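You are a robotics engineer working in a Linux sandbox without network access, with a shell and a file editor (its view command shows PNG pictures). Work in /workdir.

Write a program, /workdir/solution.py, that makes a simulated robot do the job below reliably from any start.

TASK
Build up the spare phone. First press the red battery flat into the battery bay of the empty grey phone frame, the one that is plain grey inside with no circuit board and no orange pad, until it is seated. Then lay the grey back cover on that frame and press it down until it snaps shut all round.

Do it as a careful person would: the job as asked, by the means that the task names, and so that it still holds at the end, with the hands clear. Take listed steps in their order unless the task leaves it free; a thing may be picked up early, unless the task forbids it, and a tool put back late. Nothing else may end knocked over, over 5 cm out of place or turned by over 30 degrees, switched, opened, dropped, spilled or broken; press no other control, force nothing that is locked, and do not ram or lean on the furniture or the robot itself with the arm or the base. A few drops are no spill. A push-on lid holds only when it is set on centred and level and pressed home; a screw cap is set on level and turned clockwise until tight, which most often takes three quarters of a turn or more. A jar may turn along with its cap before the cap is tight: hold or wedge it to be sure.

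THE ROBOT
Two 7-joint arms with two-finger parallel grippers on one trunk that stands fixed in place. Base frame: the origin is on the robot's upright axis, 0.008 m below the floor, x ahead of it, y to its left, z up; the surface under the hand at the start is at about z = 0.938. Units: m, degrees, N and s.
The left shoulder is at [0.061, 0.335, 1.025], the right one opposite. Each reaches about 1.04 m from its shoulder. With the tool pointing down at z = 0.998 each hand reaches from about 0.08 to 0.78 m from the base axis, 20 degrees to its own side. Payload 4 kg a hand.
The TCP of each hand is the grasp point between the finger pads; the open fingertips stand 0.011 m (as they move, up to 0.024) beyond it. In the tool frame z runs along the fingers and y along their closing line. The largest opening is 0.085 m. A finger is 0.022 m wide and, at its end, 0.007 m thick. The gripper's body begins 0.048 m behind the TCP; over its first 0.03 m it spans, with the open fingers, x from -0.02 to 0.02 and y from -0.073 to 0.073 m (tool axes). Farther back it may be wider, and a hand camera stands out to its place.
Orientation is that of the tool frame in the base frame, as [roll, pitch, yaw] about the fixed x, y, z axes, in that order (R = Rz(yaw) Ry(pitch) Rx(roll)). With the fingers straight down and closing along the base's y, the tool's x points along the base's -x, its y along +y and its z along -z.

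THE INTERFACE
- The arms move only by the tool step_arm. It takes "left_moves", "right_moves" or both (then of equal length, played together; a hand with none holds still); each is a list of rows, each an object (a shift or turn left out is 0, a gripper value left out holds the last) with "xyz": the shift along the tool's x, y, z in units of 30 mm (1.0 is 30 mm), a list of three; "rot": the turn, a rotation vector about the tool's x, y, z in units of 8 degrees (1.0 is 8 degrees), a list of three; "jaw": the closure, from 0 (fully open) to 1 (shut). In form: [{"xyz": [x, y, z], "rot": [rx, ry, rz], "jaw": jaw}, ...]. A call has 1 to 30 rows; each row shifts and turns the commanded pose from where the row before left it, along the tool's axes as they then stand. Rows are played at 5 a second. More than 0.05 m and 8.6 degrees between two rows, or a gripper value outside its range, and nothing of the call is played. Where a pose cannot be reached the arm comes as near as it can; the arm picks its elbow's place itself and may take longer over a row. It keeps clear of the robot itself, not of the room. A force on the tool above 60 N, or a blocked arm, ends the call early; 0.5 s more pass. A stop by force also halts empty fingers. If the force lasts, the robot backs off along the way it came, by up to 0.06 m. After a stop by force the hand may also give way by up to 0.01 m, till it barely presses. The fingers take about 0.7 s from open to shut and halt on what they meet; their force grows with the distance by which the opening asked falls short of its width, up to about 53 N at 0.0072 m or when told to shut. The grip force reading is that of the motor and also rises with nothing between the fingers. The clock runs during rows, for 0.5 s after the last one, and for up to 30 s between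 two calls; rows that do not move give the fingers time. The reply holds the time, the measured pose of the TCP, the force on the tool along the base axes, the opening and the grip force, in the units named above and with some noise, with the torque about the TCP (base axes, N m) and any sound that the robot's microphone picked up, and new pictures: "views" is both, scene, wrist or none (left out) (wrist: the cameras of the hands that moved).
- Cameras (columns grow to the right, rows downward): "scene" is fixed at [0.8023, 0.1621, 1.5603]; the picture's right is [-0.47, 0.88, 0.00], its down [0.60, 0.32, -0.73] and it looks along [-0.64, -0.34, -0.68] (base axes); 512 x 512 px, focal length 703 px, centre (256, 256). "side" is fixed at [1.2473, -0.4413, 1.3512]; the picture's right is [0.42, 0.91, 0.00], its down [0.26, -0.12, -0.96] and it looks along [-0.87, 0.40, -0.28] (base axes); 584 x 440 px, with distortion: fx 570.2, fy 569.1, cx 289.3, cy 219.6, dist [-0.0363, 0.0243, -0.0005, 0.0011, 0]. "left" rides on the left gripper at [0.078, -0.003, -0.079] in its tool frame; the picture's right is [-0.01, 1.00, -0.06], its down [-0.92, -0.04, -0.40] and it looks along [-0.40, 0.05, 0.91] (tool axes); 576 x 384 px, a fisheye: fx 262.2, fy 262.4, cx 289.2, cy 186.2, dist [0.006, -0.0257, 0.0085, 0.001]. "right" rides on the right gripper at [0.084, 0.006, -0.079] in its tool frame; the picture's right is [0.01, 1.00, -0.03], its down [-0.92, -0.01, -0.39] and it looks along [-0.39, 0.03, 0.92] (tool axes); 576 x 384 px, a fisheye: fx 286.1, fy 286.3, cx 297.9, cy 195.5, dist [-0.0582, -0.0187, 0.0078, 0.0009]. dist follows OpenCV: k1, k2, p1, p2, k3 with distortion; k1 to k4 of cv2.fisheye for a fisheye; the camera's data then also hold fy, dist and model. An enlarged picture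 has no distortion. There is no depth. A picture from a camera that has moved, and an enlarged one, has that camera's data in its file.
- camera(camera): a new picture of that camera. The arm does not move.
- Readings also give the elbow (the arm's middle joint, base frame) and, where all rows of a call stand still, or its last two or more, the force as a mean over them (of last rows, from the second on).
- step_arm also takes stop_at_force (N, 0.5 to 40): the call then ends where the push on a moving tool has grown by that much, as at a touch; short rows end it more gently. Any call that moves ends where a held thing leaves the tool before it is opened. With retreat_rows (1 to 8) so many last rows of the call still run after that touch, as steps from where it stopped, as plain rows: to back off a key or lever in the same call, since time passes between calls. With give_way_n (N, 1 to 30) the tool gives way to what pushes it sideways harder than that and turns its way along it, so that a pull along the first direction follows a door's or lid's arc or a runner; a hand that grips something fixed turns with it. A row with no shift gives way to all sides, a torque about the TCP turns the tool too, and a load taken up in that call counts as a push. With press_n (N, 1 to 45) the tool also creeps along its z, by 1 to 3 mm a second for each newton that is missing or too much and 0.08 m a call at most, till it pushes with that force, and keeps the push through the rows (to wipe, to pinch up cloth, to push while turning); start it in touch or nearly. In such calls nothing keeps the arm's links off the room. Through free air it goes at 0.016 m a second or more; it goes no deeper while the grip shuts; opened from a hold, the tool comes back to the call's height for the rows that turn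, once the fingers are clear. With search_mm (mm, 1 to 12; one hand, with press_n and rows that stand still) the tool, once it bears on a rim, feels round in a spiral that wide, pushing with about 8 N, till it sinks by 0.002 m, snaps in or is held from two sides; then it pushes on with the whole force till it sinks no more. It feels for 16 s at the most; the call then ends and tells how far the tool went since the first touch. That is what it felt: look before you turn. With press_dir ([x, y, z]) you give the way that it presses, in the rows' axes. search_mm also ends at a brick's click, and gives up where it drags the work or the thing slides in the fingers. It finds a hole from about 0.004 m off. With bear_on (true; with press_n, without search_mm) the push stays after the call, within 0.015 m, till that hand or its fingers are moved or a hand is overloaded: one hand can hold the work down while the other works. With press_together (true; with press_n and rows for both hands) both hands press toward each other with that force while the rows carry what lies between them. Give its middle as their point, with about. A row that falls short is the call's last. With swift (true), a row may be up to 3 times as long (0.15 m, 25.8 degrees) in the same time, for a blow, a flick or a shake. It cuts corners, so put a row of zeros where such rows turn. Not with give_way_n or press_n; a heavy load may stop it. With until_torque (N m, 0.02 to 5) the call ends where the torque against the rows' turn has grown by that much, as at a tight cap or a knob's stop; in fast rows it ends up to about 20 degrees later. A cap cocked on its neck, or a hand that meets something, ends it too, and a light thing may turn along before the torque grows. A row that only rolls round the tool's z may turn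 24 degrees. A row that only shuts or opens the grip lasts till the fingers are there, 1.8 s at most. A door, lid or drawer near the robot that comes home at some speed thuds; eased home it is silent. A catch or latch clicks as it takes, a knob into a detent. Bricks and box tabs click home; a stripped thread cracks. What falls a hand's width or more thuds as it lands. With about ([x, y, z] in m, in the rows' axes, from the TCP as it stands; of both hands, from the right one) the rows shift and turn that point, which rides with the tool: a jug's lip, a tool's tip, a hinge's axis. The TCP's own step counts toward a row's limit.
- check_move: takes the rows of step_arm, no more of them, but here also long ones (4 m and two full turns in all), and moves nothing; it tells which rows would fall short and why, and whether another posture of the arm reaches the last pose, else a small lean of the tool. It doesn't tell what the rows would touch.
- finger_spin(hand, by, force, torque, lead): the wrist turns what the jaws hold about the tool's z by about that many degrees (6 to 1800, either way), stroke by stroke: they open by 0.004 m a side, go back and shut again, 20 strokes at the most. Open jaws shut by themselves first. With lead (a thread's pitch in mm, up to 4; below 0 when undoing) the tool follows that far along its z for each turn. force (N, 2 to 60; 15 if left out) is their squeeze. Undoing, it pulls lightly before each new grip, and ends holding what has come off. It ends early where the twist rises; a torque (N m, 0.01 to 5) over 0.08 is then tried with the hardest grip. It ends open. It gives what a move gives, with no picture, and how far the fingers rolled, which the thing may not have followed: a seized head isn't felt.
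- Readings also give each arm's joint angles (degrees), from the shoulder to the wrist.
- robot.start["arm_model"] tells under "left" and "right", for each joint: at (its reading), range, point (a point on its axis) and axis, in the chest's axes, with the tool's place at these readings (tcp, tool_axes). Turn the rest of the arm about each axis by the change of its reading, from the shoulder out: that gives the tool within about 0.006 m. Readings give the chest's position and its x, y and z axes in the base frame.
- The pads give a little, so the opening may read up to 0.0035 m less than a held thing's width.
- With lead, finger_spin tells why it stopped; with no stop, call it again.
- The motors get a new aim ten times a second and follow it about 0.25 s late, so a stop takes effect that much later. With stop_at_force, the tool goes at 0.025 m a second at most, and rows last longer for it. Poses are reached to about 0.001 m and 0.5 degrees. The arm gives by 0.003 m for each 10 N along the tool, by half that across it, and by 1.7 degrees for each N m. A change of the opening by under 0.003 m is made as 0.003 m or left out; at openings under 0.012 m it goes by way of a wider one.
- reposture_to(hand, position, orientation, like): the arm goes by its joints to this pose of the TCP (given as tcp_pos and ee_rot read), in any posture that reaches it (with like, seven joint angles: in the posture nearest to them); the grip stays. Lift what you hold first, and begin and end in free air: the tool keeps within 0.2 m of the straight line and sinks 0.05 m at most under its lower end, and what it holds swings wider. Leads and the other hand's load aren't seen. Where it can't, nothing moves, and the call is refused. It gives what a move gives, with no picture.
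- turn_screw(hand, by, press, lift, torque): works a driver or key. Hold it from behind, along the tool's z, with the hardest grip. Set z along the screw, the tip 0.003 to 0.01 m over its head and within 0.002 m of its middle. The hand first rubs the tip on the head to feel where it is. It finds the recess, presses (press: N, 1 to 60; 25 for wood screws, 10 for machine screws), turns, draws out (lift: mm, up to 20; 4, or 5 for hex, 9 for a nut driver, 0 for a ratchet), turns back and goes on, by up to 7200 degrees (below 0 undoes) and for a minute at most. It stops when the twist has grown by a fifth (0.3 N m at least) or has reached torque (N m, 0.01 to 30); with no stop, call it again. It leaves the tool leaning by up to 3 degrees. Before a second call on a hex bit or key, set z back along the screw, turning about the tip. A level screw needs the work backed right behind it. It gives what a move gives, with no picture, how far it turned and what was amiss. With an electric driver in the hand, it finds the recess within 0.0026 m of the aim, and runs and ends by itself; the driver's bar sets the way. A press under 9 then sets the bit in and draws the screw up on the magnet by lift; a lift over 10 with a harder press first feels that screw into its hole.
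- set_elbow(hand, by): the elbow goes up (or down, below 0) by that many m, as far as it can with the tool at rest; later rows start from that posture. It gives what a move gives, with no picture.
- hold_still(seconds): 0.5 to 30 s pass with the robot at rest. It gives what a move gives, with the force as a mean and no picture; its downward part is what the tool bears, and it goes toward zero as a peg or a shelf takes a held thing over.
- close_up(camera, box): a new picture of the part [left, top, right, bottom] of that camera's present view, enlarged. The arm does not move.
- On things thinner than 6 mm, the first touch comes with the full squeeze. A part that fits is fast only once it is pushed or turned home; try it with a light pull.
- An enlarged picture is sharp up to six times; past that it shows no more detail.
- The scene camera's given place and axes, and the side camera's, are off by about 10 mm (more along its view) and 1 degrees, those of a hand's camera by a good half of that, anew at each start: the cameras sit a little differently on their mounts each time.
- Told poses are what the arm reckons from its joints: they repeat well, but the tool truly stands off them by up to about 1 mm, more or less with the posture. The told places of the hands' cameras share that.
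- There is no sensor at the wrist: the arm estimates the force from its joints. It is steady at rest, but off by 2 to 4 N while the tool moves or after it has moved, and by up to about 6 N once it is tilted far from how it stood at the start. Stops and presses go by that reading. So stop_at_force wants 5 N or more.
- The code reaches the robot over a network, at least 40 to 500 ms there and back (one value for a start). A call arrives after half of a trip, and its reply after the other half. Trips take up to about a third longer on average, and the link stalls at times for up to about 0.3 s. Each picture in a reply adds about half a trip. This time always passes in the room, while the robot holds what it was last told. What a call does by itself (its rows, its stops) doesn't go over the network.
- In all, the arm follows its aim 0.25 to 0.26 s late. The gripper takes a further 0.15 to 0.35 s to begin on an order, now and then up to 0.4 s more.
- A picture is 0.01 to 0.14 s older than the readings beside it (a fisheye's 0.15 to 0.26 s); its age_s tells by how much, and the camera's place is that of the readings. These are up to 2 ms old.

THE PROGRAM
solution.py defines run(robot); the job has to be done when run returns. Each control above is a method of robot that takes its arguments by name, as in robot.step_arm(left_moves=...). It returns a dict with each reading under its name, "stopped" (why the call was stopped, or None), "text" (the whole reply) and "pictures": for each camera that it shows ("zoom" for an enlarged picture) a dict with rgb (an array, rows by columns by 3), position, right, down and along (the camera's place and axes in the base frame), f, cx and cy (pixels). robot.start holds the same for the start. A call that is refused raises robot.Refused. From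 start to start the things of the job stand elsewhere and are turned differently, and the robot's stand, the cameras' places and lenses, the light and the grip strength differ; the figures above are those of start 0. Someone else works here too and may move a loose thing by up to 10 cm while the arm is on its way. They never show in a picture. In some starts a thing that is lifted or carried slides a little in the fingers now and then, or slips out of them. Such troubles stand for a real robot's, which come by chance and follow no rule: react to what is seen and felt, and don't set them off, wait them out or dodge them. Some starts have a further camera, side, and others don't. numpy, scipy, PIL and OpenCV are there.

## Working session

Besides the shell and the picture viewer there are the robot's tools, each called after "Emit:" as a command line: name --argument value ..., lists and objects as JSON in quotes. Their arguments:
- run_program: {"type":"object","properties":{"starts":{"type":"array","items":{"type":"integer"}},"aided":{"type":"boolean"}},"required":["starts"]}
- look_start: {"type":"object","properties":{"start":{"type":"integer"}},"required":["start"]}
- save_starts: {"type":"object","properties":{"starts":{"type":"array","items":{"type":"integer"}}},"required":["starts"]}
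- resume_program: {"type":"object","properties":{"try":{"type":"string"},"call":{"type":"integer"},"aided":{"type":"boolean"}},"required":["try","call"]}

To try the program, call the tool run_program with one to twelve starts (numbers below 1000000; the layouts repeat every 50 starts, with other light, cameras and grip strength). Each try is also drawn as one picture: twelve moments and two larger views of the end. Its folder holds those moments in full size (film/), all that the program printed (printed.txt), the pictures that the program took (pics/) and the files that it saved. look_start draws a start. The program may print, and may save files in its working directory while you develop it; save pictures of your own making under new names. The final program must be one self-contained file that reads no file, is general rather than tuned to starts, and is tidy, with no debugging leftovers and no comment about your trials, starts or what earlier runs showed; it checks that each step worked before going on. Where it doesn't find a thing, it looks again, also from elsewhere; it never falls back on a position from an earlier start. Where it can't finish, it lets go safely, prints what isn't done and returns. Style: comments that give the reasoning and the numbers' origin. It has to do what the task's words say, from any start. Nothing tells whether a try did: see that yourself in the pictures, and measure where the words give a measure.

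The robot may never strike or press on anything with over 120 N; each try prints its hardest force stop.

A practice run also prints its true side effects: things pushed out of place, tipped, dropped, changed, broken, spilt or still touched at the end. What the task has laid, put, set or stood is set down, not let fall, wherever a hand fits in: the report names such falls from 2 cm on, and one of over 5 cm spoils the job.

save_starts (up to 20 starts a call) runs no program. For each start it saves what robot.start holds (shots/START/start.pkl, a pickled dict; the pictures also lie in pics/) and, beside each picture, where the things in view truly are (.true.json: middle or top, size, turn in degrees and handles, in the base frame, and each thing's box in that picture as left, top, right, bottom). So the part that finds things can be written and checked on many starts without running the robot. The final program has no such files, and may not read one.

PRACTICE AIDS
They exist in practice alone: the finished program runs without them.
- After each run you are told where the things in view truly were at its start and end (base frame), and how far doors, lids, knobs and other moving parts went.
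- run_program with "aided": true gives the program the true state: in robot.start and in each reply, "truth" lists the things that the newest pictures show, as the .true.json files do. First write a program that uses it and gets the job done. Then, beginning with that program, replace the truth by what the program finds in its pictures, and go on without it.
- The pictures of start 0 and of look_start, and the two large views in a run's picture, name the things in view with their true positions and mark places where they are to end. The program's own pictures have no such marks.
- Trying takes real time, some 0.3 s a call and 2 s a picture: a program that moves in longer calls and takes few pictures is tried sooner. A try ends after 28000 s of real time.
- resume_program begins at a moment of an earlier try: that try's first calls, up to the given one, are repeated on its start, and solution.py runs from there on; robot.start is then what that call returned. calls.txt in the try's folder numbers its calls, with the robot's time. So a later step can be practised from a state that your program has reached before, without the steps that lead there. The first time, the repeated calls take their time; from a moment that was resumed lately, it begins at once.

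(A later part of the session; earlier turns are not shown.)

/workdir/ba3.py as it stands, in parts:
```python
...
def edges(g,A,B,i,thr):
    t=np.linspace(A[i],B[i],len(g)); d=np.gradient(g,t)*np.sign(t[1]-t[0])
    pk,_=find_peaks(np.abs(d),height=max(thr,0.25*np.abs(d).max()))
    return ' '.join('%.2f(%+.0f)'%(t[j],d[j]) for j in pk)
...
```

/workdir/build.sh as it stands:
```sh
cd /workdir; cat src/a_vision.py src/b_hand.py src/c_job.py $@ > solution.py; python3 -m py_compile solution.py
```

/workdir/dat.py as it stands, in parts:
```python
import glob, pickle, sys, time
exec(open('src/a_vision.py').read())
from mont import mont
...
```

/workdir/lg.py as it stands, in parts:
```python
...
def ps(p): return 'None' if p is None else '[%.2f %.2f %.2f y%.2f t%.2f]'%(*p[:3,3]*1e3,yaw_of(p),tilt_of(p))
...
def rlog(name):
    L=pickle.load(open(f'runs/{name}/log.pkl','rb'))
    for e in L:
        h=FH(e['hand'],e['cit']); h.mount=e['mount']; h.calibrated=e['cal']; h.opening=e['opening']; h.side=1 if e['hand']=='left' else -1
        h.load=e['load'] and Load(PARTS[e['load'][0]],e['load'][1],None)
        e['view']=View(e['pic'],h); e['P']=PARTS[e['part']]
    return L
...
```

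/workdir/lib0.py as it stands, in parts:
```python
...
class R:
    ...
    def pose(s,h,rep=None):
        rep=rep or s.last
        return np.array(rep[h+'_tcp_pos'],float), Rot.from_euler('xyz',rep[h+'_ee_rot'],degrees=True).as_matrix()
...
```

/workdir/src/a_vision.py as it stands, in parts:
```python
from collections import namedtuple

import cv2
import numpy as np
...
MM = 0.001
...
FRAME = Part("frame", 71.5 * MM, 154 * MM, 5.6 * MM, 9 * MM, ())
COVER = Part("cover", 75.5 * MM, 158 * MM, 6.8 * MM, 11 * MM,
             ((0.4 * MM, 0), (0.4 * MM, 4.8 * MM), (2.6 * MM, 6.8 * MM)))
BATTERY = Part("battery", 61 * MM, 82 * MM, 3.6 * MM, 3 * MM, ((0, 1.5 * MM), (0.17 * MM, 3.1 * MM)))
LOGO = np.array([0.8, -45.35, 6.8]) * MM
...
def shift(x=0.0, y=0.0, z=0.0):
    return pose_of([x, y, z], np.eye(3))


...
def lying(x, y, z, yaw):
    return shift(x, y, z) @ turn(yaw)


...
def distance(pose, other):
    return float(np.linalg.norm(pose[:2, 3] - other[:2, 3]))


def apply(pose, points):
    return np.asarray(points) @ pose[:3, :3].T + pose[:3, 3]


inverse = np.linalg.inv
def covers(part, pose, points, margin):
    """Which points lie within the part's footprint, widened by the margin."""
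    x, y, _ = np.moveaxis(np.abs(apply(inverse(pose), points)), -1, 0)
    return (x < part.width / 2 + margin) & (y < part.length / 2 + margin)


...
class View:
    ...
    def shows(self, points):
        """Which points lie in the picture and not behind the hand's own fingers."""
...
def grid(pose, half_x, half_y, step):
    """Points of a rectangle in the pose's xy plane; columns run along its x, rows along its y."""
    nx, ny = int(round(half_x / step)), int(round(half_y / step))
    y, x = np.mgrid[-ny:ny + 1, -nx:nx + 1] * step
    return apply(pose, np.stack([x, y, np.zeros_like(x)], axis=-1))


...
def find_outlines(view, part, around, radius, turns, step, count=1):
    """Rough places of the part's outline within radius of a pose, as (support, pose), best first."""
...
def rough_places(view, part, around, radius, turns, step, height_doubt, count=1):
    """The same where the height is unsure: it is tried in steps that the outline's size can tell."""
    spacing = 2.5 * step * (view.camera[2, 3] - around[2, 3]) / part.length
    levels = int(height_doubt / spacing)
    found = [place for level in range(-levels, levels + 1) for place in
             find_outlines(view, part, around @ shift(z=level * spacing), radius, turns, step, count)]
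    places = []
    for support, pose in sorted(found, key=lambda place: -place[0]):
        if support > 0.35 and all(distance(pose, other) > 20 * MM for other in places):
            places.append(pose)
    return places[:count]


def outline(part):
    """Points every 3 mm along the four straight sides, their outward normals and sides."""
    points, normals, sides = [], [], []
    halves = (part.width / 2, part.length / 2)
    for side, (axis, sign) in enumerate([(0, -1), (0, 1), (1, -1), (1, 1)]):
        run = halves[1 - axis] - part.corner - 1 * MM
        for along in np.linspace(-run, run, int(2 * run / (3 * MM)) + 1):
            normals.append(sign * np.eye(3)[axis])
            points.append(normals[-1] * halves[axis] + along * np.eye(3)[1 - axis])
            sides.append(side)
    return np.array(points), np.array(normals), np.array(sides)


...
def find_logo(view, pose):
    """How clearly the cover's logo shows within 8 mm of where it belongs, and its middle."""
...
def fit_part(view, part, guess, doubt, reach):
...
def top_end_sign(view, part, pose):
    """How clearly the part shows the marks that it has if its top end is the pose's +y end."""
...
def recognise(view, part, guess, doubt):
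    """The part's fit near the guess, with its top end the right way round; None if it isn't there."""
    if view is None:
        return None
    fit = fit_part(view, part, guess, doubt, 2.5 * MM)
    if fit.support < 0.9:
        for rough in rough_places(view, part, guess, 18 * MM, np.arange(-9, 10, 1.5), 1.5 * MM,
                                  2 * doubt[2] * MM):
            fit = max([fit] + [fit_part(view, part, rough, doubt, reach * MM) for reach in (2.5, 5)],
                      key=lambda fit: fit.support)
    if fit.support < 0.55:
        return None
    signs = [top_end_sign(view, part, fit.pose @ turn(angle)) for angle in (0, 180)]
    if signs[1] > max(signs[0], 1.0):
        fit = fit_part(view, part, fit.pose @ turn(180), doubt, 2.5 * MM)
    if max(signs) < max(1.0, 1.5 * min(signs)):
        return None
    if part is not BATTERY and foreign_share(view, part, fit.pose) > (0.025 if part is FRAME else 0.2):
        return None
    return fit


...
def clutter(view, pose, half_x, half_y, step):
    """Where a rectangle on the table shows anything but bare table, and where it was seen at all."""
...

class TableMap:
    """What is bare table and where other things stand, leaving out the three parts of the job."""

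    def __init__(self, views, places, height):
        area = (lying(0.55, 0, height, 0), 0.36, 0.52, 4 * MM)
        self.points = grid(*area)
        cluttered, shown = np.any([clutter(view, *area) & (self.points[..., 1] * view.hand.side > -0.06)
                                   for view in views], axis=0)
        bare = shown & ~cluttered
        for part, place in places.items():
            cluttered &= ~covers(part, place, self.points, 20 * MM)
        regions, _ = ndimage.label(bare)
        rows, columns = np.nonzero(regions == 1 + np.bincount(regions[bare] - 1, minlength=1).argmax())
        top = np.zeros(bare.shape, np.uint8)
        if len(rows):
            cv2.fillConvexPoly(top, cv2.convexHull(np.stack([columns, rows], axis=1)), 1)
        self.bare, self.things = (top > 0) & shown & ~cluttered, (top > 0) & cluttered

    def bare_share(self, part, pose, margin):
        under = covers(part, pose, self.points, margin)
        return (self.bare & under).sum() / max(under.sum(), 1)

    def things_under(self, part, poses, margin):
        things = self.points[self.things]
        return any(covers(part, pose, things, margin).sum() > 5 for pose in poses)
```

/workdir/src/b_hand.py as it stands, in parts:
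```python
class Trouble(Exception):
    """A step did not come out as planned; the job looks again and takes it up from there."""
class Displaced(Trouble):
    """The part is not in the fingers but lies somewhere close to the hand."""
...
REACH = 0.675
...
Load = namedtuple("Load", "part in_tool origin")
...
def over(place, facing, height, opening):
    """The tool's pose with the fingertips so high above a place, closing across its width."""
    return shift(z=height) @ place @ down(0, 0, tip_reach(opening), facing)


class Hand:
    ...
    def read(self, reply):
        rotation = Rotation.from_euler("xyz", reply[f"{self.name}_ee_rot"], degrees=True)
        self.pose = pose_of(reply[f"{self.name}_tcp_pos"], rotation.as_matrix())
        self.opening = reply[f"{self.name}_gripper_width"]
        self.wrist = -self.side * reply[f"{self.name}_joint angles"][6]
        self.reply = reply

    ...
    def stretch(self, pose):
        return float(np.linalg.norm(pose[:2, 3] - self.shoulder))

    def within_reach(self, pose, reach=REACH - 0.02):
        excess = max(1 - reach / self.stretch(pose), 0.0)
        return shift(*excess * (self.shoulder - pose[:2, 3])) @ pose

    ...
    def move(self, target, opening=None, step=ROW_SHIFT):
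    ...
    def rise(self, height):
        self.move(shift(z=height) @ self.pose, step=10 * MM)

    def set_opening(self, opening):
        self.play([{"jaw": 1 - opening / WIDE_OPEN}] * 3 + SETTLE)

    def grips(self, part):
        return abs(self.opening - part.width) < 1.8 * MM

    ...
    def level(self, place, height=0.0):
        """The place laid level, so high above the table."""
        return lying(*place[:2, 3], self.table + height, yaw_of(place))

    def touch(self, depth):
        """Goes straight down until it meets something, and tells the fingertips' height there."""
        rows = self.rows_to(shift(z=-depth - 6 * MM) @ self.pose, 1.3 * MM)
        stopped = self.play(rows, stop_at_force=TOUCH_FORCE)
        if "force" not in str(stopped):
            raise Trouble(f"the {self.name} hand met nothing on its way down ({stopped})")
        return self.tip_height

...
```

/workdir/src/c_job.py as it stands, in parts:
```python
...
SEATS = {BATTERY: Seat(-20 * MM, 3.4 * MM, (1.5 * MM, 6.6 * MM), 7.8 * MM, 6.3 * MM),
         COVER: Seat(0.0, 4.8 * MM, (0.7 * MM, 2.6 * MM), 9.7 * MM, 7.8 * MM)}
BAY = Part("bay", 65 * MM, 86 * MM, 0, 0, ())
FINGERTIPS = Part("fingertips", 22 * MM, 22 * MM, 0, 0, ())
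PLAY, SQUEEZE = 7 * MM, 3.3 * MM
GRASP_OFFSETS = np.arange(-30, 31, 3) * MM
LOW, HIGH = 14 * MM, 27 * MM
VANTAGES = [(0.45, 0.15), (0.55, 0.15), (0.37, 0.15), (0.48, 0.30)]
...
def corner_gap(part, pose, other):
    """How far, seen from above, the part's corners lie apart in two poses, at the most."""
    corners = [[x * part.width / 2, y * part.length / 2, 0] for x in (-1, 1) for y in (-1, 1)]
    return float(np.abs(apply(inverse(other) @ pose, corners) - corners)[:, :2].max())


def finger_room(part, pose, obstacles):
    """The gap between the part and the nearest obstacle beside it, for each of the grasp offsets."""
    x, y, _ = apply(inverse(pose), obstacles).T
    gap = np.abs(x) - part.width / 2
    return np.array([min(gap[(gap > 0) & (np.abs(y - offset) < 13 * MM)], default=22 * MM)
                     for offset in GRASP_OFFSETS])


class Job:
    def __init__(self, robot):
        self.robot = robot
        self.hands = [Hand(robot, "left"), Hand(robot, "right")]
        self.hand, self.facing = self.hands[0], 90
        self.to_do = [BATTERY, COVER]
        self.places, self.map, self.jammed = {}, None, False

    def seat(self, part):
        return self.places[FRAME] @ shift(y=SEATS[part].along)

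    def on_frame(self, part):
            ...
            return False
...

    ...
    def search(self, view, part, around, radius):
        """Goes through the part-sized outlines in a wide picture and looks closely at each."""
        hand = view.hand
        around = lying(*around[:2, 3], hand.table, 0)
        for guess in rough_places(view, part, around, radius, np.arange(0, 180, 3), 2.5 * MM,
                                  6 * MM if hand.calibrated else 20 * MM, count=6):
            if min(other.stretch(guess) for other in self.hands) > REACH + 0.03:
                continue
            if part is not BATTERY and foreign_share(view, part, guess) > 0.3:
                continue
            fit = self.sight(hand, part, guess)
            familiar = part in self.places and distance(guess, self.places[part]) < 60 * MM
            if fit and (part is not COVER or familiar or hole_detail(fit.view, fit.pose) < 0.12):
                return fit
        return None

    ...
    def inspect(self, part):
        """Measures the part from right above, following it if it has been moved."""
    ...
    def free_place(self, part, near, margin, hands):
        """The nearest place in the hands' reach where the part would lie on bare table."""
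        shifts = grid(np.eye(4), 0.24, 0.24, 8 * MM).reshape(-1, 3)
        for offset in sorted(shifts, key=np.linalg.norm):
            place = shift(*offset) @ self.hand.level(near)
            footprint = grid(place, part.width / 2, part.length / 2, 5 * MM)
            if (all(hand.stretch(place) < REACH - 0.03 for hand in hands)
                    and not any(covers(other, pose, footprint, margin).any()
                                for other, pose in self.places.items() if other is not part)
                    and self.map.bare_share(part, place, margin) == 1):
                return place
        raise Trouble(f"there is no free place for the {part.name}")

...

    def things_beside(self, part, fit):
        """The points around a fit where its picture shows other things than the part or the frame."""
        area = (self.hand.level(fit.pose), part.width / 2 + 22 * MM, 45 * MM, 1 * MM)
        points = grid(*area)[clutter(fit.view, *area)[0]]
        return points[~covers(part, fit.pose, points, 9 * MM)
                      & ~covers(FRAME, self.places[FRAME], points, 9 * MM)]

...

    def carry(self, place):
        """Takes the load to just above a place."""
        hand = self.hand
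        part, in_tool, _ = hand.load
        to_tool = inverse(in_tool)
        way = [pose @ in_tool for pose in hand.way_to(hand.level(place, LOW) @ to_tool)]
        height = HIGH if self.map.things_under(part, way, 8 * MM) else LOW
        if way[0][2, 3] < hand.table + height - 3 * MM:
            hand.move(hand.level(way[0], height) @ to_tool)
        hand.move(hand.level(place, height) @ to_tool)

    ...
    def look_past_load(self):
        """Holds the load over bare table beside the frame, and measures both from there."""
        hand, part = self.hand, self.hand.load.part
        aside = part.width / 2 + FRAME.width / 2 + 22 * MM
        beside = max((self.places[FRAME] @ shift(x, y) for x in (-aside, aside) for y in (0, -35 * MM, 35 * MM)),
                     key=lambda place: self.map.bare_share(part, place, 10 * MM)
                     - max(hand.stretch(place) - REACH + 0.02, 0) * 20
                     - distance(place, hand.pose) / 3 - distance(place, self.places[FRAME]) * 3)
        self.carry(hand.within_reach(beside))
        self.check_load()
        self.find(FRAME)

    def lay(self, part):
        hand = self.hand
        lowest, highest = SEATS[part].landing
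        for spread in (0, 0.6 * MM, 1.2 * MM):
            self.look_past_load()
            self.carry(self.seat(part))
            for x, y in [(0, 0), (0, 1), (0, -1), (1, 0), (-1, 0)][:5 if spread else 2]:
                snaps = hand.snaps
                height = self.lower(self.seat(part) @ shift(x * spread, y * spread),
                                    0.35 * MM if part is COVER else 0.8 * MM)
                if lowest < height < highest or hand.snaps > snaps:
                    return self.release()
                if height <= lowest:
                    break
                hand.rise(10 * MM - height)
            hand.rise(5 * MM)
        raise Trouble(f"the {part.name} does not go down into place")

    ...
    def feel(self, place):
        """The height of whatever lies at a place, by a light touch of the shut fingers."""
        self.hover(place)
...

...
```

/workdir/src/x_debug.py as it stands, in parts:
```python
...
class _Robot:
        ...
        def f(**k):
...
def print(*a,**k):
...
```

View /tmp/m.png

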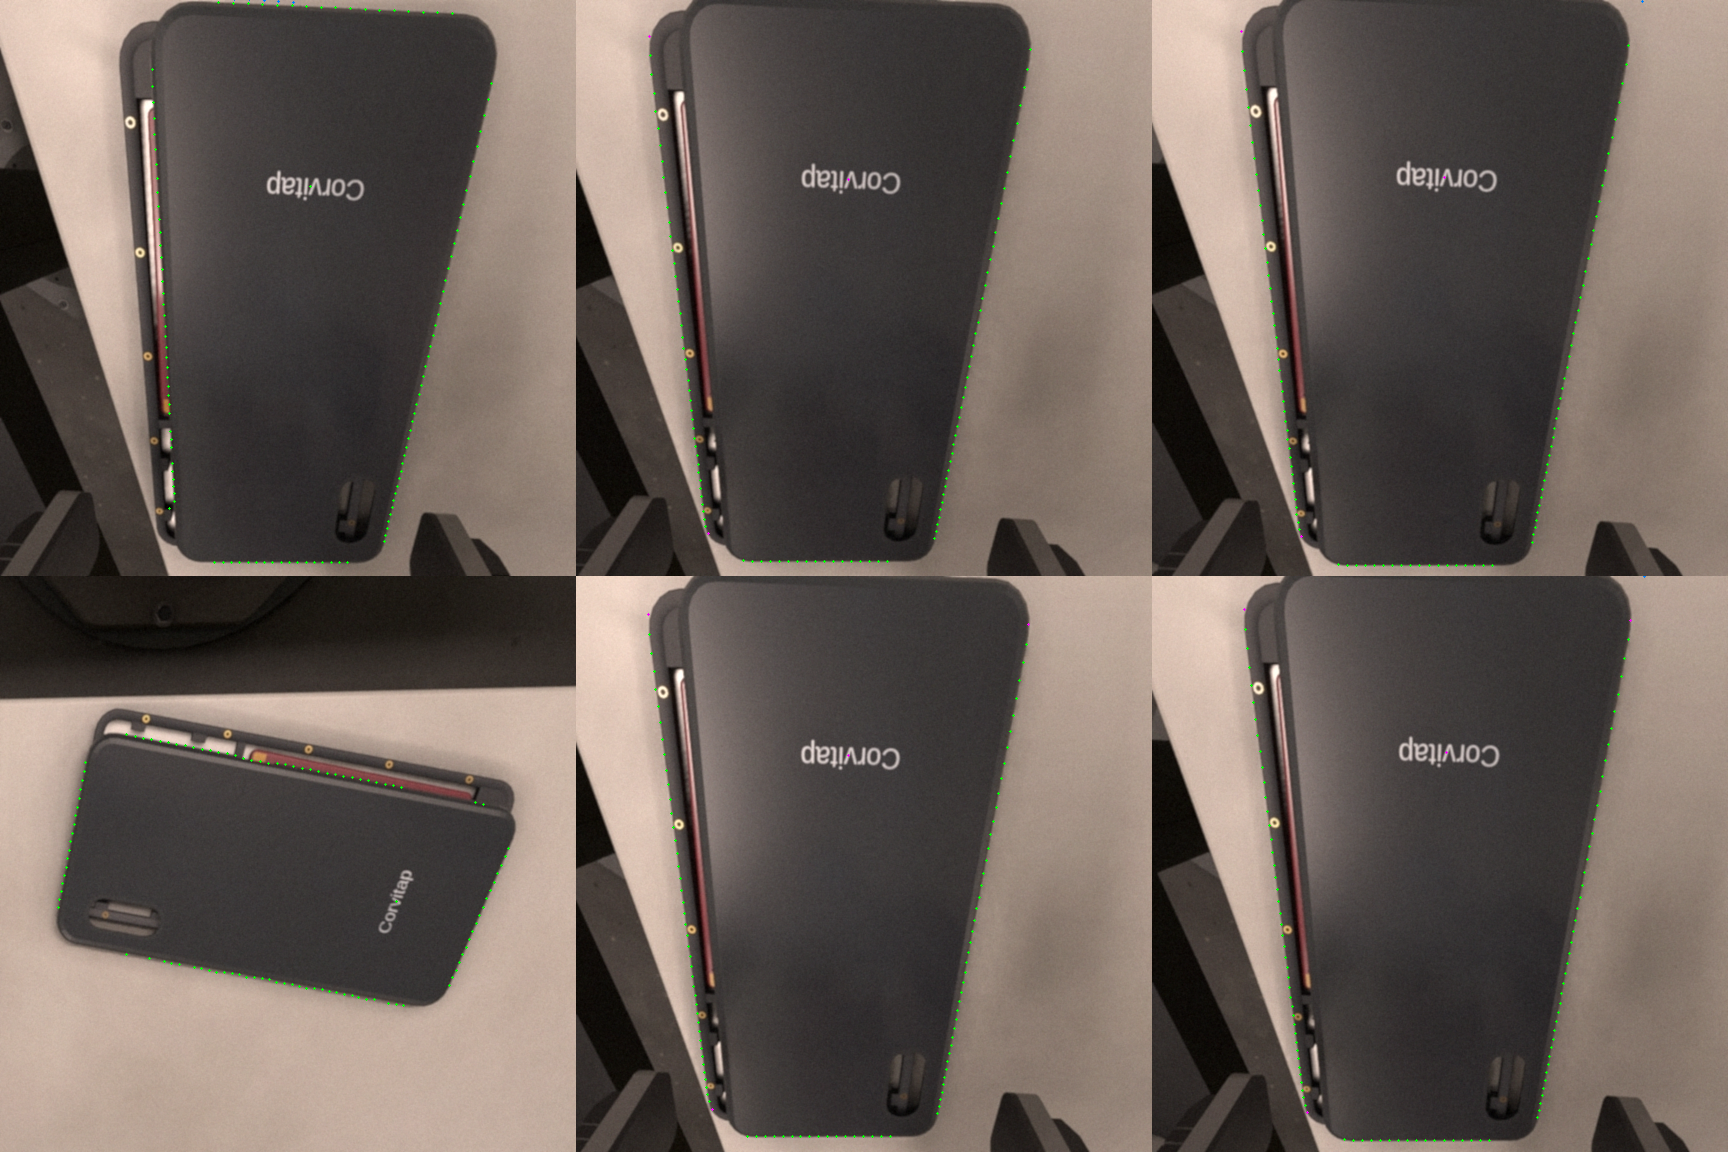

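```bash
cd /workdir && cat > /tmp/a.py <<'E'
exec(open('lg.py').read().split("if __name__")[0])
L=rlog('019_start4')
ims=[]
for i,e in enumerate(L):
    if e['part']=='cover' and i in (37,38,57,78,98) :
        v=e['view']; d=e['doubts'][0]
        print(i,e['t'],ps(e['pose']),ps(e['guess']))
        st=[('guess',e['guess'])]
        for z in (0,2.8,5.6):
            st.append((z,find_outlines(v,COVER,e['guess']@shift(z=z*MM),18*MM,np.arange(-9,10,1.5),1.5*MM)[0][1]))
        for nm,rough in st:
            c,m=find_logo(v,rough)
            r2=rough@shift(*(apply(inverse(rough),m)-LOGO))
            for tag,g in (('',rough),('L',r2)):
              for r in (2.5,5):
                t=time.time();f=fit_part(v,COVER,g,d,r*MM); print('   ',nm,tag,ps(g),r,'%.2f'%f.support,ps(f.pose),np.bincount(f.edges.sides),f.edges.expected, '%.1f'%top_end_sign(v,COVER,f.pose),'%.2fs'%(time.time()-t))
E
python3 /tmp/a.py
```

```text
37 328.4 None [411.99 -63.53 921.00 y167.05 t0.00]
    guess  [411.99 -63.53 921.00 y167.05 t0.00] 2.5 0.90 [412.06 -63.85 923.52 y167.16 t1.92] [45 40  2  9 20] 126 7.1 0.07s
    guess  [411.99 -63.53 921.00 y167.05 t0.00] 5 0.75 [411.71 -59.56 928.66 y167.24 t4.30] [45 39  0 17 20] 128 0.0 0.08s
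    guess L [412.61 -63.74 921.00 y167.05 t0.00] 2.5 0.90 [412.06 -63.87 923.51 y167.16 t1.89] [45 40  1  8 20] 125 7.1 0.07s
    guess L [412.61 -63.74 921.00 y167.05 t0.00] 5 0.91 [412.30 -63.85 923.91 y167.11 t3.97] [45 41  4 14 20] 128 7.1 0.08s
    0  [411.32 -66.45 921.00 y167.05 t0.00] 2.5 0.93 [412.26 -64.21 923.84 y167.15 t4.16] [45 40  6 15 20] 129 7.0 0.08s
    0  [411.32 -66.45 921.00 y167.05 t0.00] 5 0.74 [411.70 -59.59 928.64 y167.25 t4.30] [45 39  0 17 20] 128 0.0 0.07s
    0 L [412.61 -63.74 921.00 y167.05 t0.00] 2.5 0.90 [412.06 -63.87 923.51 y167.16 t1.89] [45 40  1  8 20] 125 7.1 0.07s
    0 L [412.61 -63.74 921.00 y167.05 t0.00] 5 0.91 [412.30 -63.85 923.91 y167.11 t3.97] [45 41  4 14 20] 128 7.1 0.08s
    2.8  [411.65 -64.99 923.80 y167.05 t0.00] 2.5 0.95 [412.30 -64.21 923.90 y167.15 t4.45] [45 40  6 18 20] 130 6.9 0.07s
    2.8  [411.65 -64.99 923.80 y167.05 t0.00] 5 0.74 [411.70 -59.59 928.65 y167.25 t4.30] [45 40  0 17 20] 128 0.0 0.08s
    2.8 L [412.77 -63.78 923.80 y167.05 t0.00] 2.5 0.95 [412.30 -64.22 923.89 y167.15 t4.45] [45 40  6 18 20] 130 6.9 0.07s
    2.8 L [412.77 -63.78 923.80 y167.05 t0.00] 5 0.72 [411.73 -59.40 928.71 y167.21 t4.32] [45 42  0 17 20] 128 0.0 0.07s
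    5.6  [409.40 -61.39 926.60 y167.05 t0.00] 2.5 0.60 [412.54 -54.29 930.34 y166.15 t5.73] [44 25  0 18 20] 126 0.0 0.09s
    5.6  [409.40 -61.39 926.60 y167.05 t0.00] 5 0.80 [411.34 -54.79 932.97 y167.25 t4.20] [43 43  0 17 20] 127 0.0 0.07s
    5.6 L [412.71 -63.80 926.60 y167.05 t0.00] 2.5 0.97 [412.30 -63.76 924.18 y167.06 t4.48] [45 40  7 18 20] 131 6.9 0.07s
    5.6 L [412.71 -63.80 926.60 y167.05 t0.00] 5 0.70 [411.74 -59.37 928.71 y167.21 t4.34] [45 42  0 17 20] 128 0.0 0.07s
38 328.4 None [409.49 -61.03 921.00 y168.00 t0.00]
    guess  [409.49 -61.03 921.00 y168.00 t0.00] 2.5 0.80 [409.97 -62.43 925.80 y167.27 t4.10] [44 42  0 16 20] 128 7.4 0.07s
    guess  [409.49 -61.03 921.00 y168.00 t0.00] 5 0.64 [410.61 -60.39 930.74 y168.19 t4.45] [45 31  0 18 20] 128 0.0 0.08s
    guess L [413.42 -63.92 921.00 y168.00 t0.00] 2.5 0.89 [412.02 -63.92 923.49 y167.15 t2.11] [45 41  0  8 20] 125 7.3 0.07s
    guess L [413.42 -63.92 921.00 y168.00 t0.00] 5 0.98 [412.22 -64.30 923.81 y167.14 t4.37] [45 40  1 17 20] 124 7.2 0.07s
    0  [411.49 -66.05 921.00 y168.00 t0.00] 2.5 0.99 [412.27 -64.12 923.78 y167.05 t4.45] [45 39  2 18 20] 125 7.4 0.07s
    0  [411.49 -66.05 921.00 y168.00 t0.00] 5 0.73 [411.65 -59.56 928.63 y167.24 t4.25] [45 41  0 17 20] 128 0.0 0.08s
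    0 L [413.42 -63.92 921.00 y168.00 t0.00] 2.5 0.89 [412.02 -63.92 923.49 y167.15 t2.11] [45 41  0  8 20] 125 7.3 0.07s
    0 L [413.42 -63.92 921.00 y168.00 t0.00] 5 0.98 [412.22 -64.30 923.81 y167.14 t4.37] [45 40  1 17 20] 124 7.2 0.09s
    2.8  [409.18 -62.50 923.80 y169.50 t0.00] 2.5 0.50 [409.92 -63.02 927.45 y169.03 t3.54] [38 22  0 18 20] 119 0.0 0.08s
    2.8  [409.18 -62.50 923.80 y169.50 t0.00] 5 0.80 [411.30 -54.75 932.93 y167.24 t4.21] [43 43  0 18 20] 127 0.0 0.07s
    2.8 L [414.64 -64.20 923.80 y169.50 t0.00] 2.5 0.99 [412.25 -64.05 923.89 y167.06 t4.43] [45 39  1 18 20] 124 7.3 0.07s
    2.8 L [414.64 -64.20 923.80 y169.50 t0.00] 5 0.98 [412.22 -64.30 923.81 y167.14 t4.39] [45 40  2 18 20] 126 7.2 0.08s
    5.6  [409.49 -61.03 926.60 y168.00 t0.00] 2.5 0.62 [410.64 -60.33 930.71 y168.17 t4.43] [45 29  0 18 20] 128 0.0 0.08s
    5.6  [409.49 -61.03 926.60 y168.00 t0.00] 5 0.80 [411.29 -54.76 932.93 y167.24 t4.16] [43 43  0 17 20] 127 0.0 0.07s
    5.6 L [413.48 -63.95 926.60 y168.00 t0.00] 2.5 0.99 [412.26 -64.13 923.81 y167.05 t4.45] [45 39  2 18 20] 125 7.3 0.07s
    5.6 L [413.48 -63.95 926.60 y168.00 t0.00] 5 0.73 [411.68 -59.40 928.67 y167.22 t4.28] [45 41  0 17 20] 128 0.0 0.07s
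57 356.9 None [411.67 -63.94 921.00 y166.85 t0.00]
    guess  [411.67 -63.94 921.00 y166.85 t0.00] 2.5 0.89 [411.88 -64.02 923.84 y167.17 t2.76] [45 43  0 10 20] 126 7.2 0.07s
    guess  [411.67 -63.94 921.00 y166.85 t0.00] 5 0.73 [411.55 -59.64 928.72 y167.25 t4.34] [45 39  0 17 20] 128 0.0 0.08s
    guess L [412.31 -63.69 921.00 y166.85 t0.00] 2.5 0.89 [411.88 -64.03 923.84 y167.17 t2.77] [45 43  0 10 20] 126 7.2 0.07s
    guess L [412.31 -63.69 921.00 y166.85 t0.00] 5 0.94 [412.04 -64.12 924.06 y167.14 t4.22] [45 40  5 15 20] 128 6.9 0.07s
    0  [410.99 -66.86 921.00 y166.85 t0.00] 2.5 0.95 [412.06 -64.15 924.09 y167.15 t4.44] [45 40  6 18 20] 130 6.9 0.07s
    0  [410.99 -66.86 921.00 y166.85 t0.00] 5 0.72 [411.55 -59.63 928.73 y167.25 t4.33] [45 39  0 17 20] 128 0.0 0.08s
    0 L [412.31 -63.69 921.00 y166.85 t0.00] 2.5 0.89 [411.88 -64.03 923.84 y167.17 t2.77] [45 43  0 10 20] 126 7.2 0.07s
    0 L [412.31 -63.69 921.00 y166.85 t0.00] 5 0.94 [412.04 -64.12 924.06 y167.14 t4.22] [45 40  5 15 20] 128 6.9 0.07s
    2.8  [408.75 -63.26 923.80 y168.35 t0.00] 2.5 0.55 [410.99 -59.12 927.04 y167.71 t4.13] [36 42  0 18 20] 128 0.0 0.08s
    2.8  [408.75 -63.26 923.80 y168.35 t0.00] 5 0.79 [411.22 -54.89 933.03 y167.25 t4.22] [43 43  0 17 20] 127 0.0 0.07s
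    2.8 L [413.50 -63.94 923.80 y168.35 t0.00] 2.5 0.95 [412.07 -64.09 924.11 y167.14 t4.45] [45 40  5 18 20] 129 7.0 0.07s
    2.8 L [413.50 -63.94 923.80 y168.35 t0.00] 5 0.73 [411.01 -63.08 927.70 y167.94 t4.36] [45 26  0 18 20] 117 7.0 0.07s
    5.6  [409.43 -60.34 926.60 y166.85 t0.00] 2.5 0.72 [411.56 -59.55 928.78 y167.24 t4.37] [45 42  0 18 20] 128 0.0 0.08s
    5.6  [409.43 -60.34 926.60 y166.85 t0.00] 5 0.79 [411.23 -54.88 933.03 y167.25 t4.23] [43 43  0 17 20] 127 0.0 0.07s
    5.6 L [412.33 -63.70 926.60 y166.85 t0.00] 2.5 0.95 [412.06 -64.15 924.10 y167.15 t4.45] [45 40  6 18 20] 130 6.9 0.07s
    5.6 L [412.33 -63.70 926.60 y166.85 t0.00] 5 0.70 [411.56 -59.54 928.76 y167.23 t4.35] [45 42  0 17 20] 128 0.0 0.07s
78 387.2 None [409.02 -61.10 921.00 y168.00 t0.00]
    guess  [409.02 -61.10 921.00 y168.00 t0.00] 2.5 0.83 [409.83 -62.34 925.80 y167.26 t4.16] [45 41  0 17 20] 128 7.2 0.07s
    guess  [409.02 -61.10 921.00 y168.00 t0.00] 5 0.78 [411.12 -54.69 932.94 y167.25 t4.06] [43 43  0 16 20] 127 0.0 0.08s
    guess L [413.09 -63.74 921.00 y168.00 t0.00] 2.5 0.88 [411.85 -63.68 923.42 y167.17 t1.61] [45 41  0  7 20] 125 7.3 0.07s
    guess L [413.09 -63.74 921.00 y168.00 t0.00] 5 0.98 [412.07 -64.22 923.79 y167.16 t4.35] [45 40  2 17 20] 125 7.2 0.07s
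    0  [411.02 -66.12 921.00 y168.00 t0.00] 2.5 0.99 [412.11 -63.95 923.85 y167.07 t4.43] [45 40  1 18 20] 125 7.2 0.07s
    0  [411.02 -66.12 921.00 y168.00 t0.00] 5 0.73 [411.51 -59.37 928.67 y167.23 t4.24] [45 42  0 17 20] 128 0.0 0.08s
    0 L [413.09 -63.74 921.00 y168.00 t0.00] 2.5 0.88 [411.85 -63.68 923.42 y167.17 t1.61] [45 41  0  7 20] 125 7.3 0.07s
    0 L [413.09 -63.74 921.00 y168.00 t0.00] 5 0.98 [412.07 -64.22 923.79 y167.16 t4.35] [45 40  2 17 20] 125 7.2 0.07s
    2.8  [408.39 -64.03 923.80 y168.00 t0.00] 2.5 0.84 [409.84 -62.36 925.80 y167.27 t4.23] [45 40  0 18 20] 128 7.2 0.07s
    2.8  [408.39 -64.03 923.80 y168.00 t0.00] 5 0.78 [411.12 -54.69 932.94 y167.25 t4.06] [43 43  0 16 20] 127 0.0 0.08s
    2.8 L [413.12 -63.77 923.80 y168.00 t0.00] 2.5 0.99 [412.10 -64.04 923.82 y167.08 t4.41] [45 39  2 18 20] 125 7.2 0.07s
    2.8 L [413.12 -63.77 923.80 y168.00 t0.00] 5 0.74 [411.51 -59.44 928.64 y167.25 t4.27] [45 38  0 18 20] 128 0.0 0.08s
    5.6  [409.02 -61.10 926.60 y168.00 t0.00] 2.5 0.59 [410.46 -60.44 930.65 y168.21 t4.43] [45 30  0 18 20] 128 0.0 0.08s
    5.6  [409.02 -61.10 926.60 y168.00 t0.00] 5 0.78 [411.13 -54.69 932.95 y167.25 t4.07] [43 43  0 16 20] 127 0.0 0.07s
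    5.6 L [413.25 -63.82 926.60 y168.00 t0.00] 2.5 0.99 [412.07 -64.23 923.80 y167.16 t4.37] [45 39  3 18 20] 126 7.1 0.07s
    5.6 L [413.25 -63.82 926.60 y168.00 t0.00] 5 0.79 [411.53 -59.28 928.69 y167.22 t4.23] [45 41  0 16 20] 128 0.0 0.07s
98 419.5 None [411.89 -64.14 921.00 y167.19 t0.00]
    guess  [411.89 -64.14 921.00 y167.19 t0.00] 2.5 0.89 [412.09 -63.49 923.60 y167.12 t2.68] [45 41 15  8 20] 140 7.0 0.07s
    guess  [411.89 -64.14 921.00 y167.19 t0.00] 5 0.76 [411.11 -63.42 927.14 y167.96 t4.37] [45 23 15 17 20] 127 6.7 0.09s
    guess L [412.69 -63.64 921.00 y167.19 t0.00] 2.5 0.89 [412.08 -63.49 923.58 y167.12 t2.58] [45 41 15  7 20] 140 7.0 0.07s
    guess L [412.69 -63.64 921.00 y167.19 t0.00] 5 0.86 [412.18 -63.50 923.77 y167.09 t3.50] [45 42 15 13 20] 140 6.8 0.08s
    0  [411.56 -65.61 921.00 y167.19 t0.00] 2.5 0.89 [412.08 -63.49 923.59 y167.12 t2.58] [45 41 15  8 20] 140 7.0 0.07s
    0  [411.56 -65.61 921.00 y167.19 t0.00] 5 0.77 [411.11 -63.43 927.13 y167.96 t4.37] [45 23 15 17 20] 127 6.7 0.09s
    0 L [412.69 -63.64 921.00 y167.19 t0.00] 2.5 0.89 [412.08 -63.49 923.58 y167.12 t2.58] [45 41 15  7 20] 140 7.0 0.07s
    0 L [412.69 -63.64 921.00 y167.19 t0.00] 5 0.86 [412.18 -63.50 923.77 y167.09 t3.50] [45 42 15 13 20] 140 6.8 0.07s
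    2.8  [411.89 -64.14 923.80 y167.19 t0.00] 2.5 0.93 [412.30 -63.52 923.99 y167.07 t4.61] [45 40 12 18 20] 136 6.9 0.08s
    2.8  [411.89 -64.14 923.80 y167.19 t0.00] 5 0.77 [411.11 -63.44 927.13 y167.96 t4.37] [45 23 16 17 20] 128 6.7 0.09s
    2.8 L [412.61 -63.63 923.80 y167.19 t0.00] 2.5 0.93 [412.29 -63.52 923.97 y167.07 t4.48] [45 40 13 16 20] 136 6.8 0.08s
    2.8 L [412.61 -63.63 923.80 y167.19 t0.00] 5 0.76 [411.12 -63.39 927.16 y167.95 t4.37] [45 23 15 17 20] 127 6.7 0.09s
    5.6  [409.63 -60.55 926.60 y167.19 t0.00] 2.5 0.72 [411.67 -59.32 928.65 y167.23 t4.42] [45 41  0 18 20] 128 0.0 0.07s
    5.6  [409.63 -60.55 926.60 y167.19 t0.00] 5 0.78 [411.29 -54.75 932.92 y167.25 t4.19] [43 43  0 16 20] 128 0.0 0.07s
    5.6 L [412.85 -63.71 926.60 y167.19 t0.00] 2.5 0.92 [412.29 -63.55 923.97 y167.09 t4.54] [45 40 18 18 20] 142 6.8 0.08s
    5.6 L [412.85 -63.71 926.60 y167.19 t0.00] 5 0.69 [411.65 -59.37 928.62 y167.23 t4.33] [45 41  0 16 20] 128 0.0 0.08s
```

```bash
cd /workdir && cp -r src /tmp/src_before && python3 - <<'E'
import re
def sub(path, old, new):
    s=open(path).read(); assert s.count(old)==1,(s.count(old),old); open(path,'w').write(s.replace(old,new))
def between(path, a, b, new):
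    s=open(path).read(); i=s.index(a); j=s.index(b,i) if b else len(s); open(path,'w').write(s[:i]+new+s[j:])
V='src/a_vision.py'; J='src/c_job.py'
between(V,'    places = []\n    for support, pose in sorted','\n\ndef outline','    return [pose for support, pose in sorted(found, key=lambda place: -place[0]) if support > 0.35]\n')
between(V,'    if fit.support < 0.9:','    if fit.support < 0.55','''    if fit.support < 0.92:
        for rough in rough_places(view, part, guess, 18 * MM, np.arange(-9, 10, 1.5), 1.5 * MM,
                                  2 * doubt[2] * MM)[:4]:
            fit = max([fit] + [fit_part(view, part, rough, doubt, reach * MM) for reach in (2.5, 5)],
                      key=lambda fit: fit.support)
''')
between(V,'class TableMap',None,'''class TableMap:
    """What is bare table and where other things stand; the job's own parts count where they now lie."""

    STEP = 4 * MM

    def __init__(self, views, places, height):
        area = (lying(0.55, 0, height, 0), 0.36, 0.52, self.STEP)
        points = grid(*area)
        cluttered, shown = np.any([clutter(view, *area) & (points[..., 1] * view.hand.side > -0.06)
                                   for view in views], axis=0)
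        bare = shown & ~cluttered
        for part, place in places.items():
            cluttered &= ~covers(part, place, points, 20 * MM)
        regions, _ = ndimage.label(bare)
        rows, columns = np.nonzero(regions == 1 + np.bincount(regions[bare] - 1, minlength=1).argmax())
        top = np.zeros(bare.shape, np.uint8)
        if len(rows):
            cv2.fillConvexPoly(top, cv2.convexHull(np.stack([columns, rows], axis=1)), 1)
        self.bare, self.things = top * (shown & ~cluttered), points[(top > 0) & cluttered]
        self.corner, self.places = points[0, 0], places

    def bare_share(self, part, pose, margin):
        """How much of the part's footprint, with a margin round it, would lie on bare table."""
        points = grid(pose, part.width / 2 + margin, part.length / 2 + margin, 3 * MM)
        columns, rows, _ = np.moveaxis((points - self.corner) / self.STEP, -1, 0)
        bare = ndimage.map_coordinates(self.bare, [rows, columns], order=0) > 0
        for other, place in self.places.items():
            if other is not part:
                bare &= ~covers(other, place, points, 0.0)
        return bare.mean()

    def things_under(self, part, poses, margin):
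        return any(covers(part, pose, self.things, margin).sum() > 5 for pose in poses)
''')

between(J,'def finger_room','\n\nclass Job','''def finger_room(part, pose, obstacles):
    """The gap between the part and the nearest obstacle beside it, for each of the grasp offsets."""
    x, y, z = apply(inverse(pose), obstacles).T
    gap = np.where(z > SEATS[part].wall - LEAST_HOLD, np.abs(x) - part.width / 2, np.inf)
    return np.array([gap[(gap > 0) & (np.abs(y - offset) < 13 * MM)].min(initial=22 * MM)
                     for offset in GRASP_OFFSETS])
''')
sub(J,'PLAY, SQUEEZE = 7 * MM, 3.3 * MM\n','PLAY, SQUEEZE = 7 * MM, 3.3 * MM\nLEAST_HOLD, LEAST_ROOM = 1.5 * MM, 11.5 * MM\n')
between(J,'        around = lying(*around[:2, 3], hand.table, 0)','            if part is not BATTERY and foreign_share','''        around, tried = lying(*around[:2, 3], hand.table, 0), []
        for guess in rough_places(view, part, around, radius, np.arange(0, 180, 3), 2.5 * MM,
                                  6 * MM if hand.calibrated else 20 * MM, count=6):
            if len(tried) == 6 or any(distance(guess, other) < 20 * MM for other in tried):
                continue
            tried.append(guess)
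            if min(other.stretch(guess) for other in self.hands) > REACH + 0.03:
                continue
''')
between(J,'            footprint = grid(place, part.width / 2, part.length / 2, 5 * MM)\n            if (all','                return place','''            if (all(hand.stretch(place) < REACH - 0.03 for hand in hands)
                    and self.map.bare_share(part, place, margin) == 1):
''')
between(J,'    def things_beside','    def carry','''    def obstacles(self, part, fit):
        """Points on the tops of what lies round a fit: the other parts, and what its picture shows."""
        area = (self.hand.level(fit.pose), part.width / 2 + 22 * MM, 45 * MM, 1 * MM)
        things = grid(*area)[clutter(fit.view, *area)[0]] + [0, 0, FRAME.height]
        things, tops = things[~covers(part, fit.pose, things, 9 * MM)], []
        for other in {FRAME, *self.to_do} & self.places.keys() - {part}:
            place = self.hand.level(self.places[other], other.height)
            things = things[~covers(other, place, things, 9 * MM)]
            top = grid(place, other.width / 2, other.length / 2, 1 * MM).reshape(-1, 3)
            tops.append(top[~covers(BAY, self.seat(part), top, 0.0)] if part is BATTERY else top)
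        return np.vstack([things, *tops])

    def straddle(self, part, grasp):
        """Lowers the open fingers round the part, and tells how high on it they met the ground."""
        hand, opening = self.hand, part.width + PLAY
        hand.move(over(grasp, self.facing, 26 * MM, opening), opening)
        hand.move(over(grasp, self.facing, 20 * MM, opening))
        return hand.touch(26 * MM) + hand.table - grasp[2, 3]

    def pick(self, part, frame_fit=None):
        hand = self.hand
        fit = self.inspect(part)
        propped = self.on_frame(part) or fit.pose[2, 3] > hand.table + 2 * MM
        place = fit.pose if propped else hand.level(fit.pose)
        obstacles = self.obstacles(part, fit)
        room = finger_room(part, place, obstacles)
        cost = np.abs(GRASP_OFFSETS) / 8 + np.maximum(15 * MM - room, 0) + (room < LEAST_ROOM)
        if frame_fit and part is COVER:
            cost += np.maximum(14 * MM - finger_room(part, frame_fit.pose, self.obstacles(part, frame_fit)), 0)
        grasp = place @ shift(y=GRASP_OFFSETS[cost.argmin()])
        ground = self.straddle(part, grasp) if room.max() >= LEAST_ROOM else np.inf
        if ground < SEATS[part].wall - LEAST_HOLD:
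            if propped:
                ground = max(ground, 0.0)
            hold = over(grasp, self.facing, ground + 0.5 * MM, part.width)
            hand.rise(hold[2, 3] - hand.pose[2, 3])
            hand.set_opening(part.width - SQUEEZE)
            if hand.grips(part):
                hand.load = Load(part, inverse(hold) @ shift(z=0.0 if propped else ground) @ place, place)
                return hand.rise(LOW - 4 * MM * propped)
            hand.rise(2 * MM)
            hand.set_opening(part.width + PLAY)
        if part is BATTERY and corner_gap(part, place, self.seat(part)) < 16 * MM:
            self.sweep_into_bay()
        else:
            self.shove(part, place, np.vstack([obstacles, self.map.things + [0, 0, 20 * MM]]))
        hand.rise(25 * MM)
        raise Displaced(f"the {part.name} had to be pushed to a better place")

    def sweep_into_bay(self):
        """Slides a battery that lies half in its bay the rest of the way, with the inside of a finger."""
        hand, place, bay = self.hand, self.hand.level(self.places[BATTERY]), self.hand.level(self.seat(BATTERY))
        aside, along = (inverse(bay) @ place)[:2, 3]
        self.straddle(BATTERY, place)
        hand.rise(FRAME.height + 0.8 * MM - hand.tip_height)
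        hand.move(over(bay @ shift(-np.sign(aside) * PLAY / 2, along), self.facing, FRAME.height + 0.8 * MM,
                       hand.opening), step=3 * MM)

    def shove(self, part, place, obstacles):
        """Pushes the part by one edge, the shortest free way to where the fingers can get round it."""
        hand = self.hand
        for stroke, way in product(np.arange(15, 125, 10) * MM, [(0, 1), (0, -1), (1, 0), (-1, 0)]):
            behind = hand.level(place) @ shift(*-np.multiply(way, np.add([part.width, part.length], 30 * MM) / 2))
            travel = hand.level(place)[:3, :2] @ way
            moves = [shift(*travel * length) for length in np.arange(0, stroke + MM, 5 * MM)]
            high = obstacles[apply(inverse(place), obstacles)[:, 2] > 2 * MM]
            if (not any(covers(FINGERTIPS, move @ behind, obstacles, 1 * MM).any()
                        or covers(part, move @ place, high, -3 * MM).any() for move in moves)
                    and max(hand.stretch(behind), hand.stretch(moves[-1] @ place)) < REACH
                    and self.map.bare_share(part, moves[-1] @ place, 0.0) > self.map.bare_share(part, place, 0.0) - 0.3
                    and finger_room(part, moves[-1] @ place, obstacles)[3:-3].max() > LEAST_ROOM + 3 * MM):
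                self.feel(behind)
                hand.rise(1 * MM)
                return hand.move(shift(*travel * (stroke + 6 * MM)) @ hand.pose, step=5 * MM)
        raise Trouble(f"the {part.name} is hemmed in")

''')
between(J,'        aside = part.width / 2 + FRAME.width / 2 + 22 * MM','        self.carry(hand.within_reach(beside))','''        aside = part.width / 2 + FRAME.width / 2 + 28 * MM
        beside = max((self.places[FRAME] @ shift(x, y) for x in (-aside, aside) for y in (0, -35 * MM, 35 * MM)),
                     key=lambda place: self.map.bare_share(part, place, 10 * MM)
                     - max(hand.stretch(place) - REACH + 0.02, 0) * 20
                     - distance(place, hand.pose) / 3 - distance(place, self.places[FRAME]) * 3)
''')
sub(J,'if lowest < height < highest or hand.snaps > snaps:','if (height > lowest and min(height, hand.tip_height) < highest) or hand.snaps > snaps:')
sub(V,'from collections import namedtuple\n','from collections import namedtuple\nfrom itertools import product\n')
E
grep -n "snaps" src/*.py
```

```text
src/b_hand.py:45:        self.load, self.snaps = None, 0
src/b_hand.py:59:            self.snaps += any(line.startswith("heard") and ("snap" in line or "click" in line)
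src/c_job.py:339:                snaps = hand.snaps
src/c_job.py:342:                if (height > lowest and min(height, hand.tip_height) < highest) or hand.snaps > snaps:
src/e_search.py:10:        snaps=hand.snaps
src/e_search.py:20:        if hand.snaps>snaps: return self.release()
src/e_tol.py:10:        snaps=hand.snaps
src/e_tol.py:14:        if hand.snaps>snaps: return self.release()
```

```bash
cd /workdir && grep -h -E "heard|feel|> press|PRINT" runs/019_start0/dbg.txt runs/019_start12/dbg.txt runs/018_start3/dbg.txt | cut -c1-200
```

```text
 107.0    #56 step_arm  [0.4802, -0.0199, 0.9674] [1.2, -0.7, 0.3] 0.0 [20.4, 40.9, -38.2, 70.1, 24.6, 76.8, 128.6] ['heard: snap']
 107.0 feel  [479.59 -20.36 941.04 y-95.65 t0.71] -> 6.20
 107.0 > press  battery
 116.5 feel  [479.59 -20.36 941.04 y-95.65 t0.71] -> 5.80
 122.2 feel  [456.74 -18.10 940.76 y-95.65 t0.71] -> 5.80
 128.1 feel  [502.44 -22.62 941.32 y-95.65 t0.71] -> 5.80
 129.8 PRINT The battery is pressed home.
 283.1 PRINT Looking again: the cover does not sit properly in the fingers.
 548.3 feel  [492.03 -23.91 939.44 y-96.54 t0.64] -> 8.50
 548.3 > press  cover
 557.4 feel  [492.03 -23.91 939.44 y-96.54 t0.64] -> 8.40
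 560.1    #333 step_arm 36 [0.4928, -0.0232, 0.9683] [-5.1, -4.7, 36.3] 0.0 [48.2, 33.8, 22.8, 76.2, -13.3, 71.8, -31.4] ['heard: snap']
 566.8 feel  [492.03 -23.91 939.44 y-96.54 t0.64] -> 7.30
 572.5 feel  [448.08 -18.87 939.91 y-96.54 t0.64] -> 7.10
 578.6 feel  [535.97 -28.95 938.97 y-96.54 t0.64] -> 7.50
 580.3 PRINT The cover is pressed home.
  89.4 feel  [571.74 198.97 940.06 y0.18 t0.20] -> 7.00
  89.4 > press  battery
  91.9    #51 step_arm 20 [0.572, 0.1985, 0.965] [-4.5, 1.3, 20.8] 0.0 [22.3, 33.1, 13.8, 76.6, -7.9, 70.6, 81.9] ['heard: snap']
  98.2 feel  [571.74 198.97 940.06 y0.18 t0.20] -> 5.90
 103.8 feel  [571.81 176.01 940.08 y0.18 t0.20] -> 5.90
 109.6 feel  [571.67 221.93 940.04 y0.18 t0.20] -> 5.90
 111.1 PRINT The battery is pressed home.
 439.6 feel  [570.14 218.47 937.04 y1.04 t0.30] -> 8.80
 439.6 > press  cover
 442.2    #296 step_arm 20 [0.5702, 0.2178, 0.9665] [-4.7, 1.0, 20.4] 0.0 [28.8, 33.6, 28.3, 78.2, -16.0, 71.6, -90.5] ['heard: snap']
 446.9 feel  [570.14 218.47 937.04 y1.04 t0.30] -> 7.50
 452.2 feel  [570.95 174.24 937.27 y1.04 t0.30] -> 7.40
 457.9 feel  [569.34 262.71 936.82 y1.04 t0.30] -> 7.60
 459.4 PRINT The cover is pressed home.
  66.6 PRINT Looking again: the battery slipped out of the fingers.
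  90.0 PRINT Looking again: the battery slipped out of the fingers.
 113.2 PRINT Looking again: the battery slipped out of the fingers.
 155.1 feel  [548.98 156.84 935.65 y14.73 t0.39] -> 6.70
 155.1 > press  battery
 157.7    #104 step_arm 20 [0.5503, 0.1563, 0.9609] [-4.4, 0.1, 20.1] 0.0 [23.0, 31.9, 6.1, 79.1, -3.6, 68.5, 58.8] ['heard: snap']
 163.8 feel  [548.98 156.84 935.65 y14.73 t0.39] -> 5.70
 169.1 feel  [554.81 134.64 935.55 y14.73 t0.39] -> 5.70
 174.5 feel  [543.14 179.05 935.75 y14.73 t0.39] -> 5.90
 176.0 PRINT The battery is pressed home.
 202.6 PRINT Looking again: the cover slipped out of the fingers.
 263.0 feel  [545.74 175.02 933.29 y15.21 t0.30] -> 8.60
 263.0 > press  cover
 265.5    #169 step_arm 20 [0.5463, 0.1752, 0.9626] [-3.7, -0.3, 19.1] 0.0 [19.0, 30.7, 2.5, 80.6, -1.4, 68.2, 58.6] ['heard: snap']
 271.6 feel  [545.74 175.02 933.29 y15.21 t0.30] -> 7.40
 276.8 feel  [557.34 132.33 933.15 y15.21 t0.30] -> 7.50
 282.2 feel  [534.13 217.71 933.43 y15.21 t0.30] -> 7.50
 283.7 PRINT The cover is pressed home.
```

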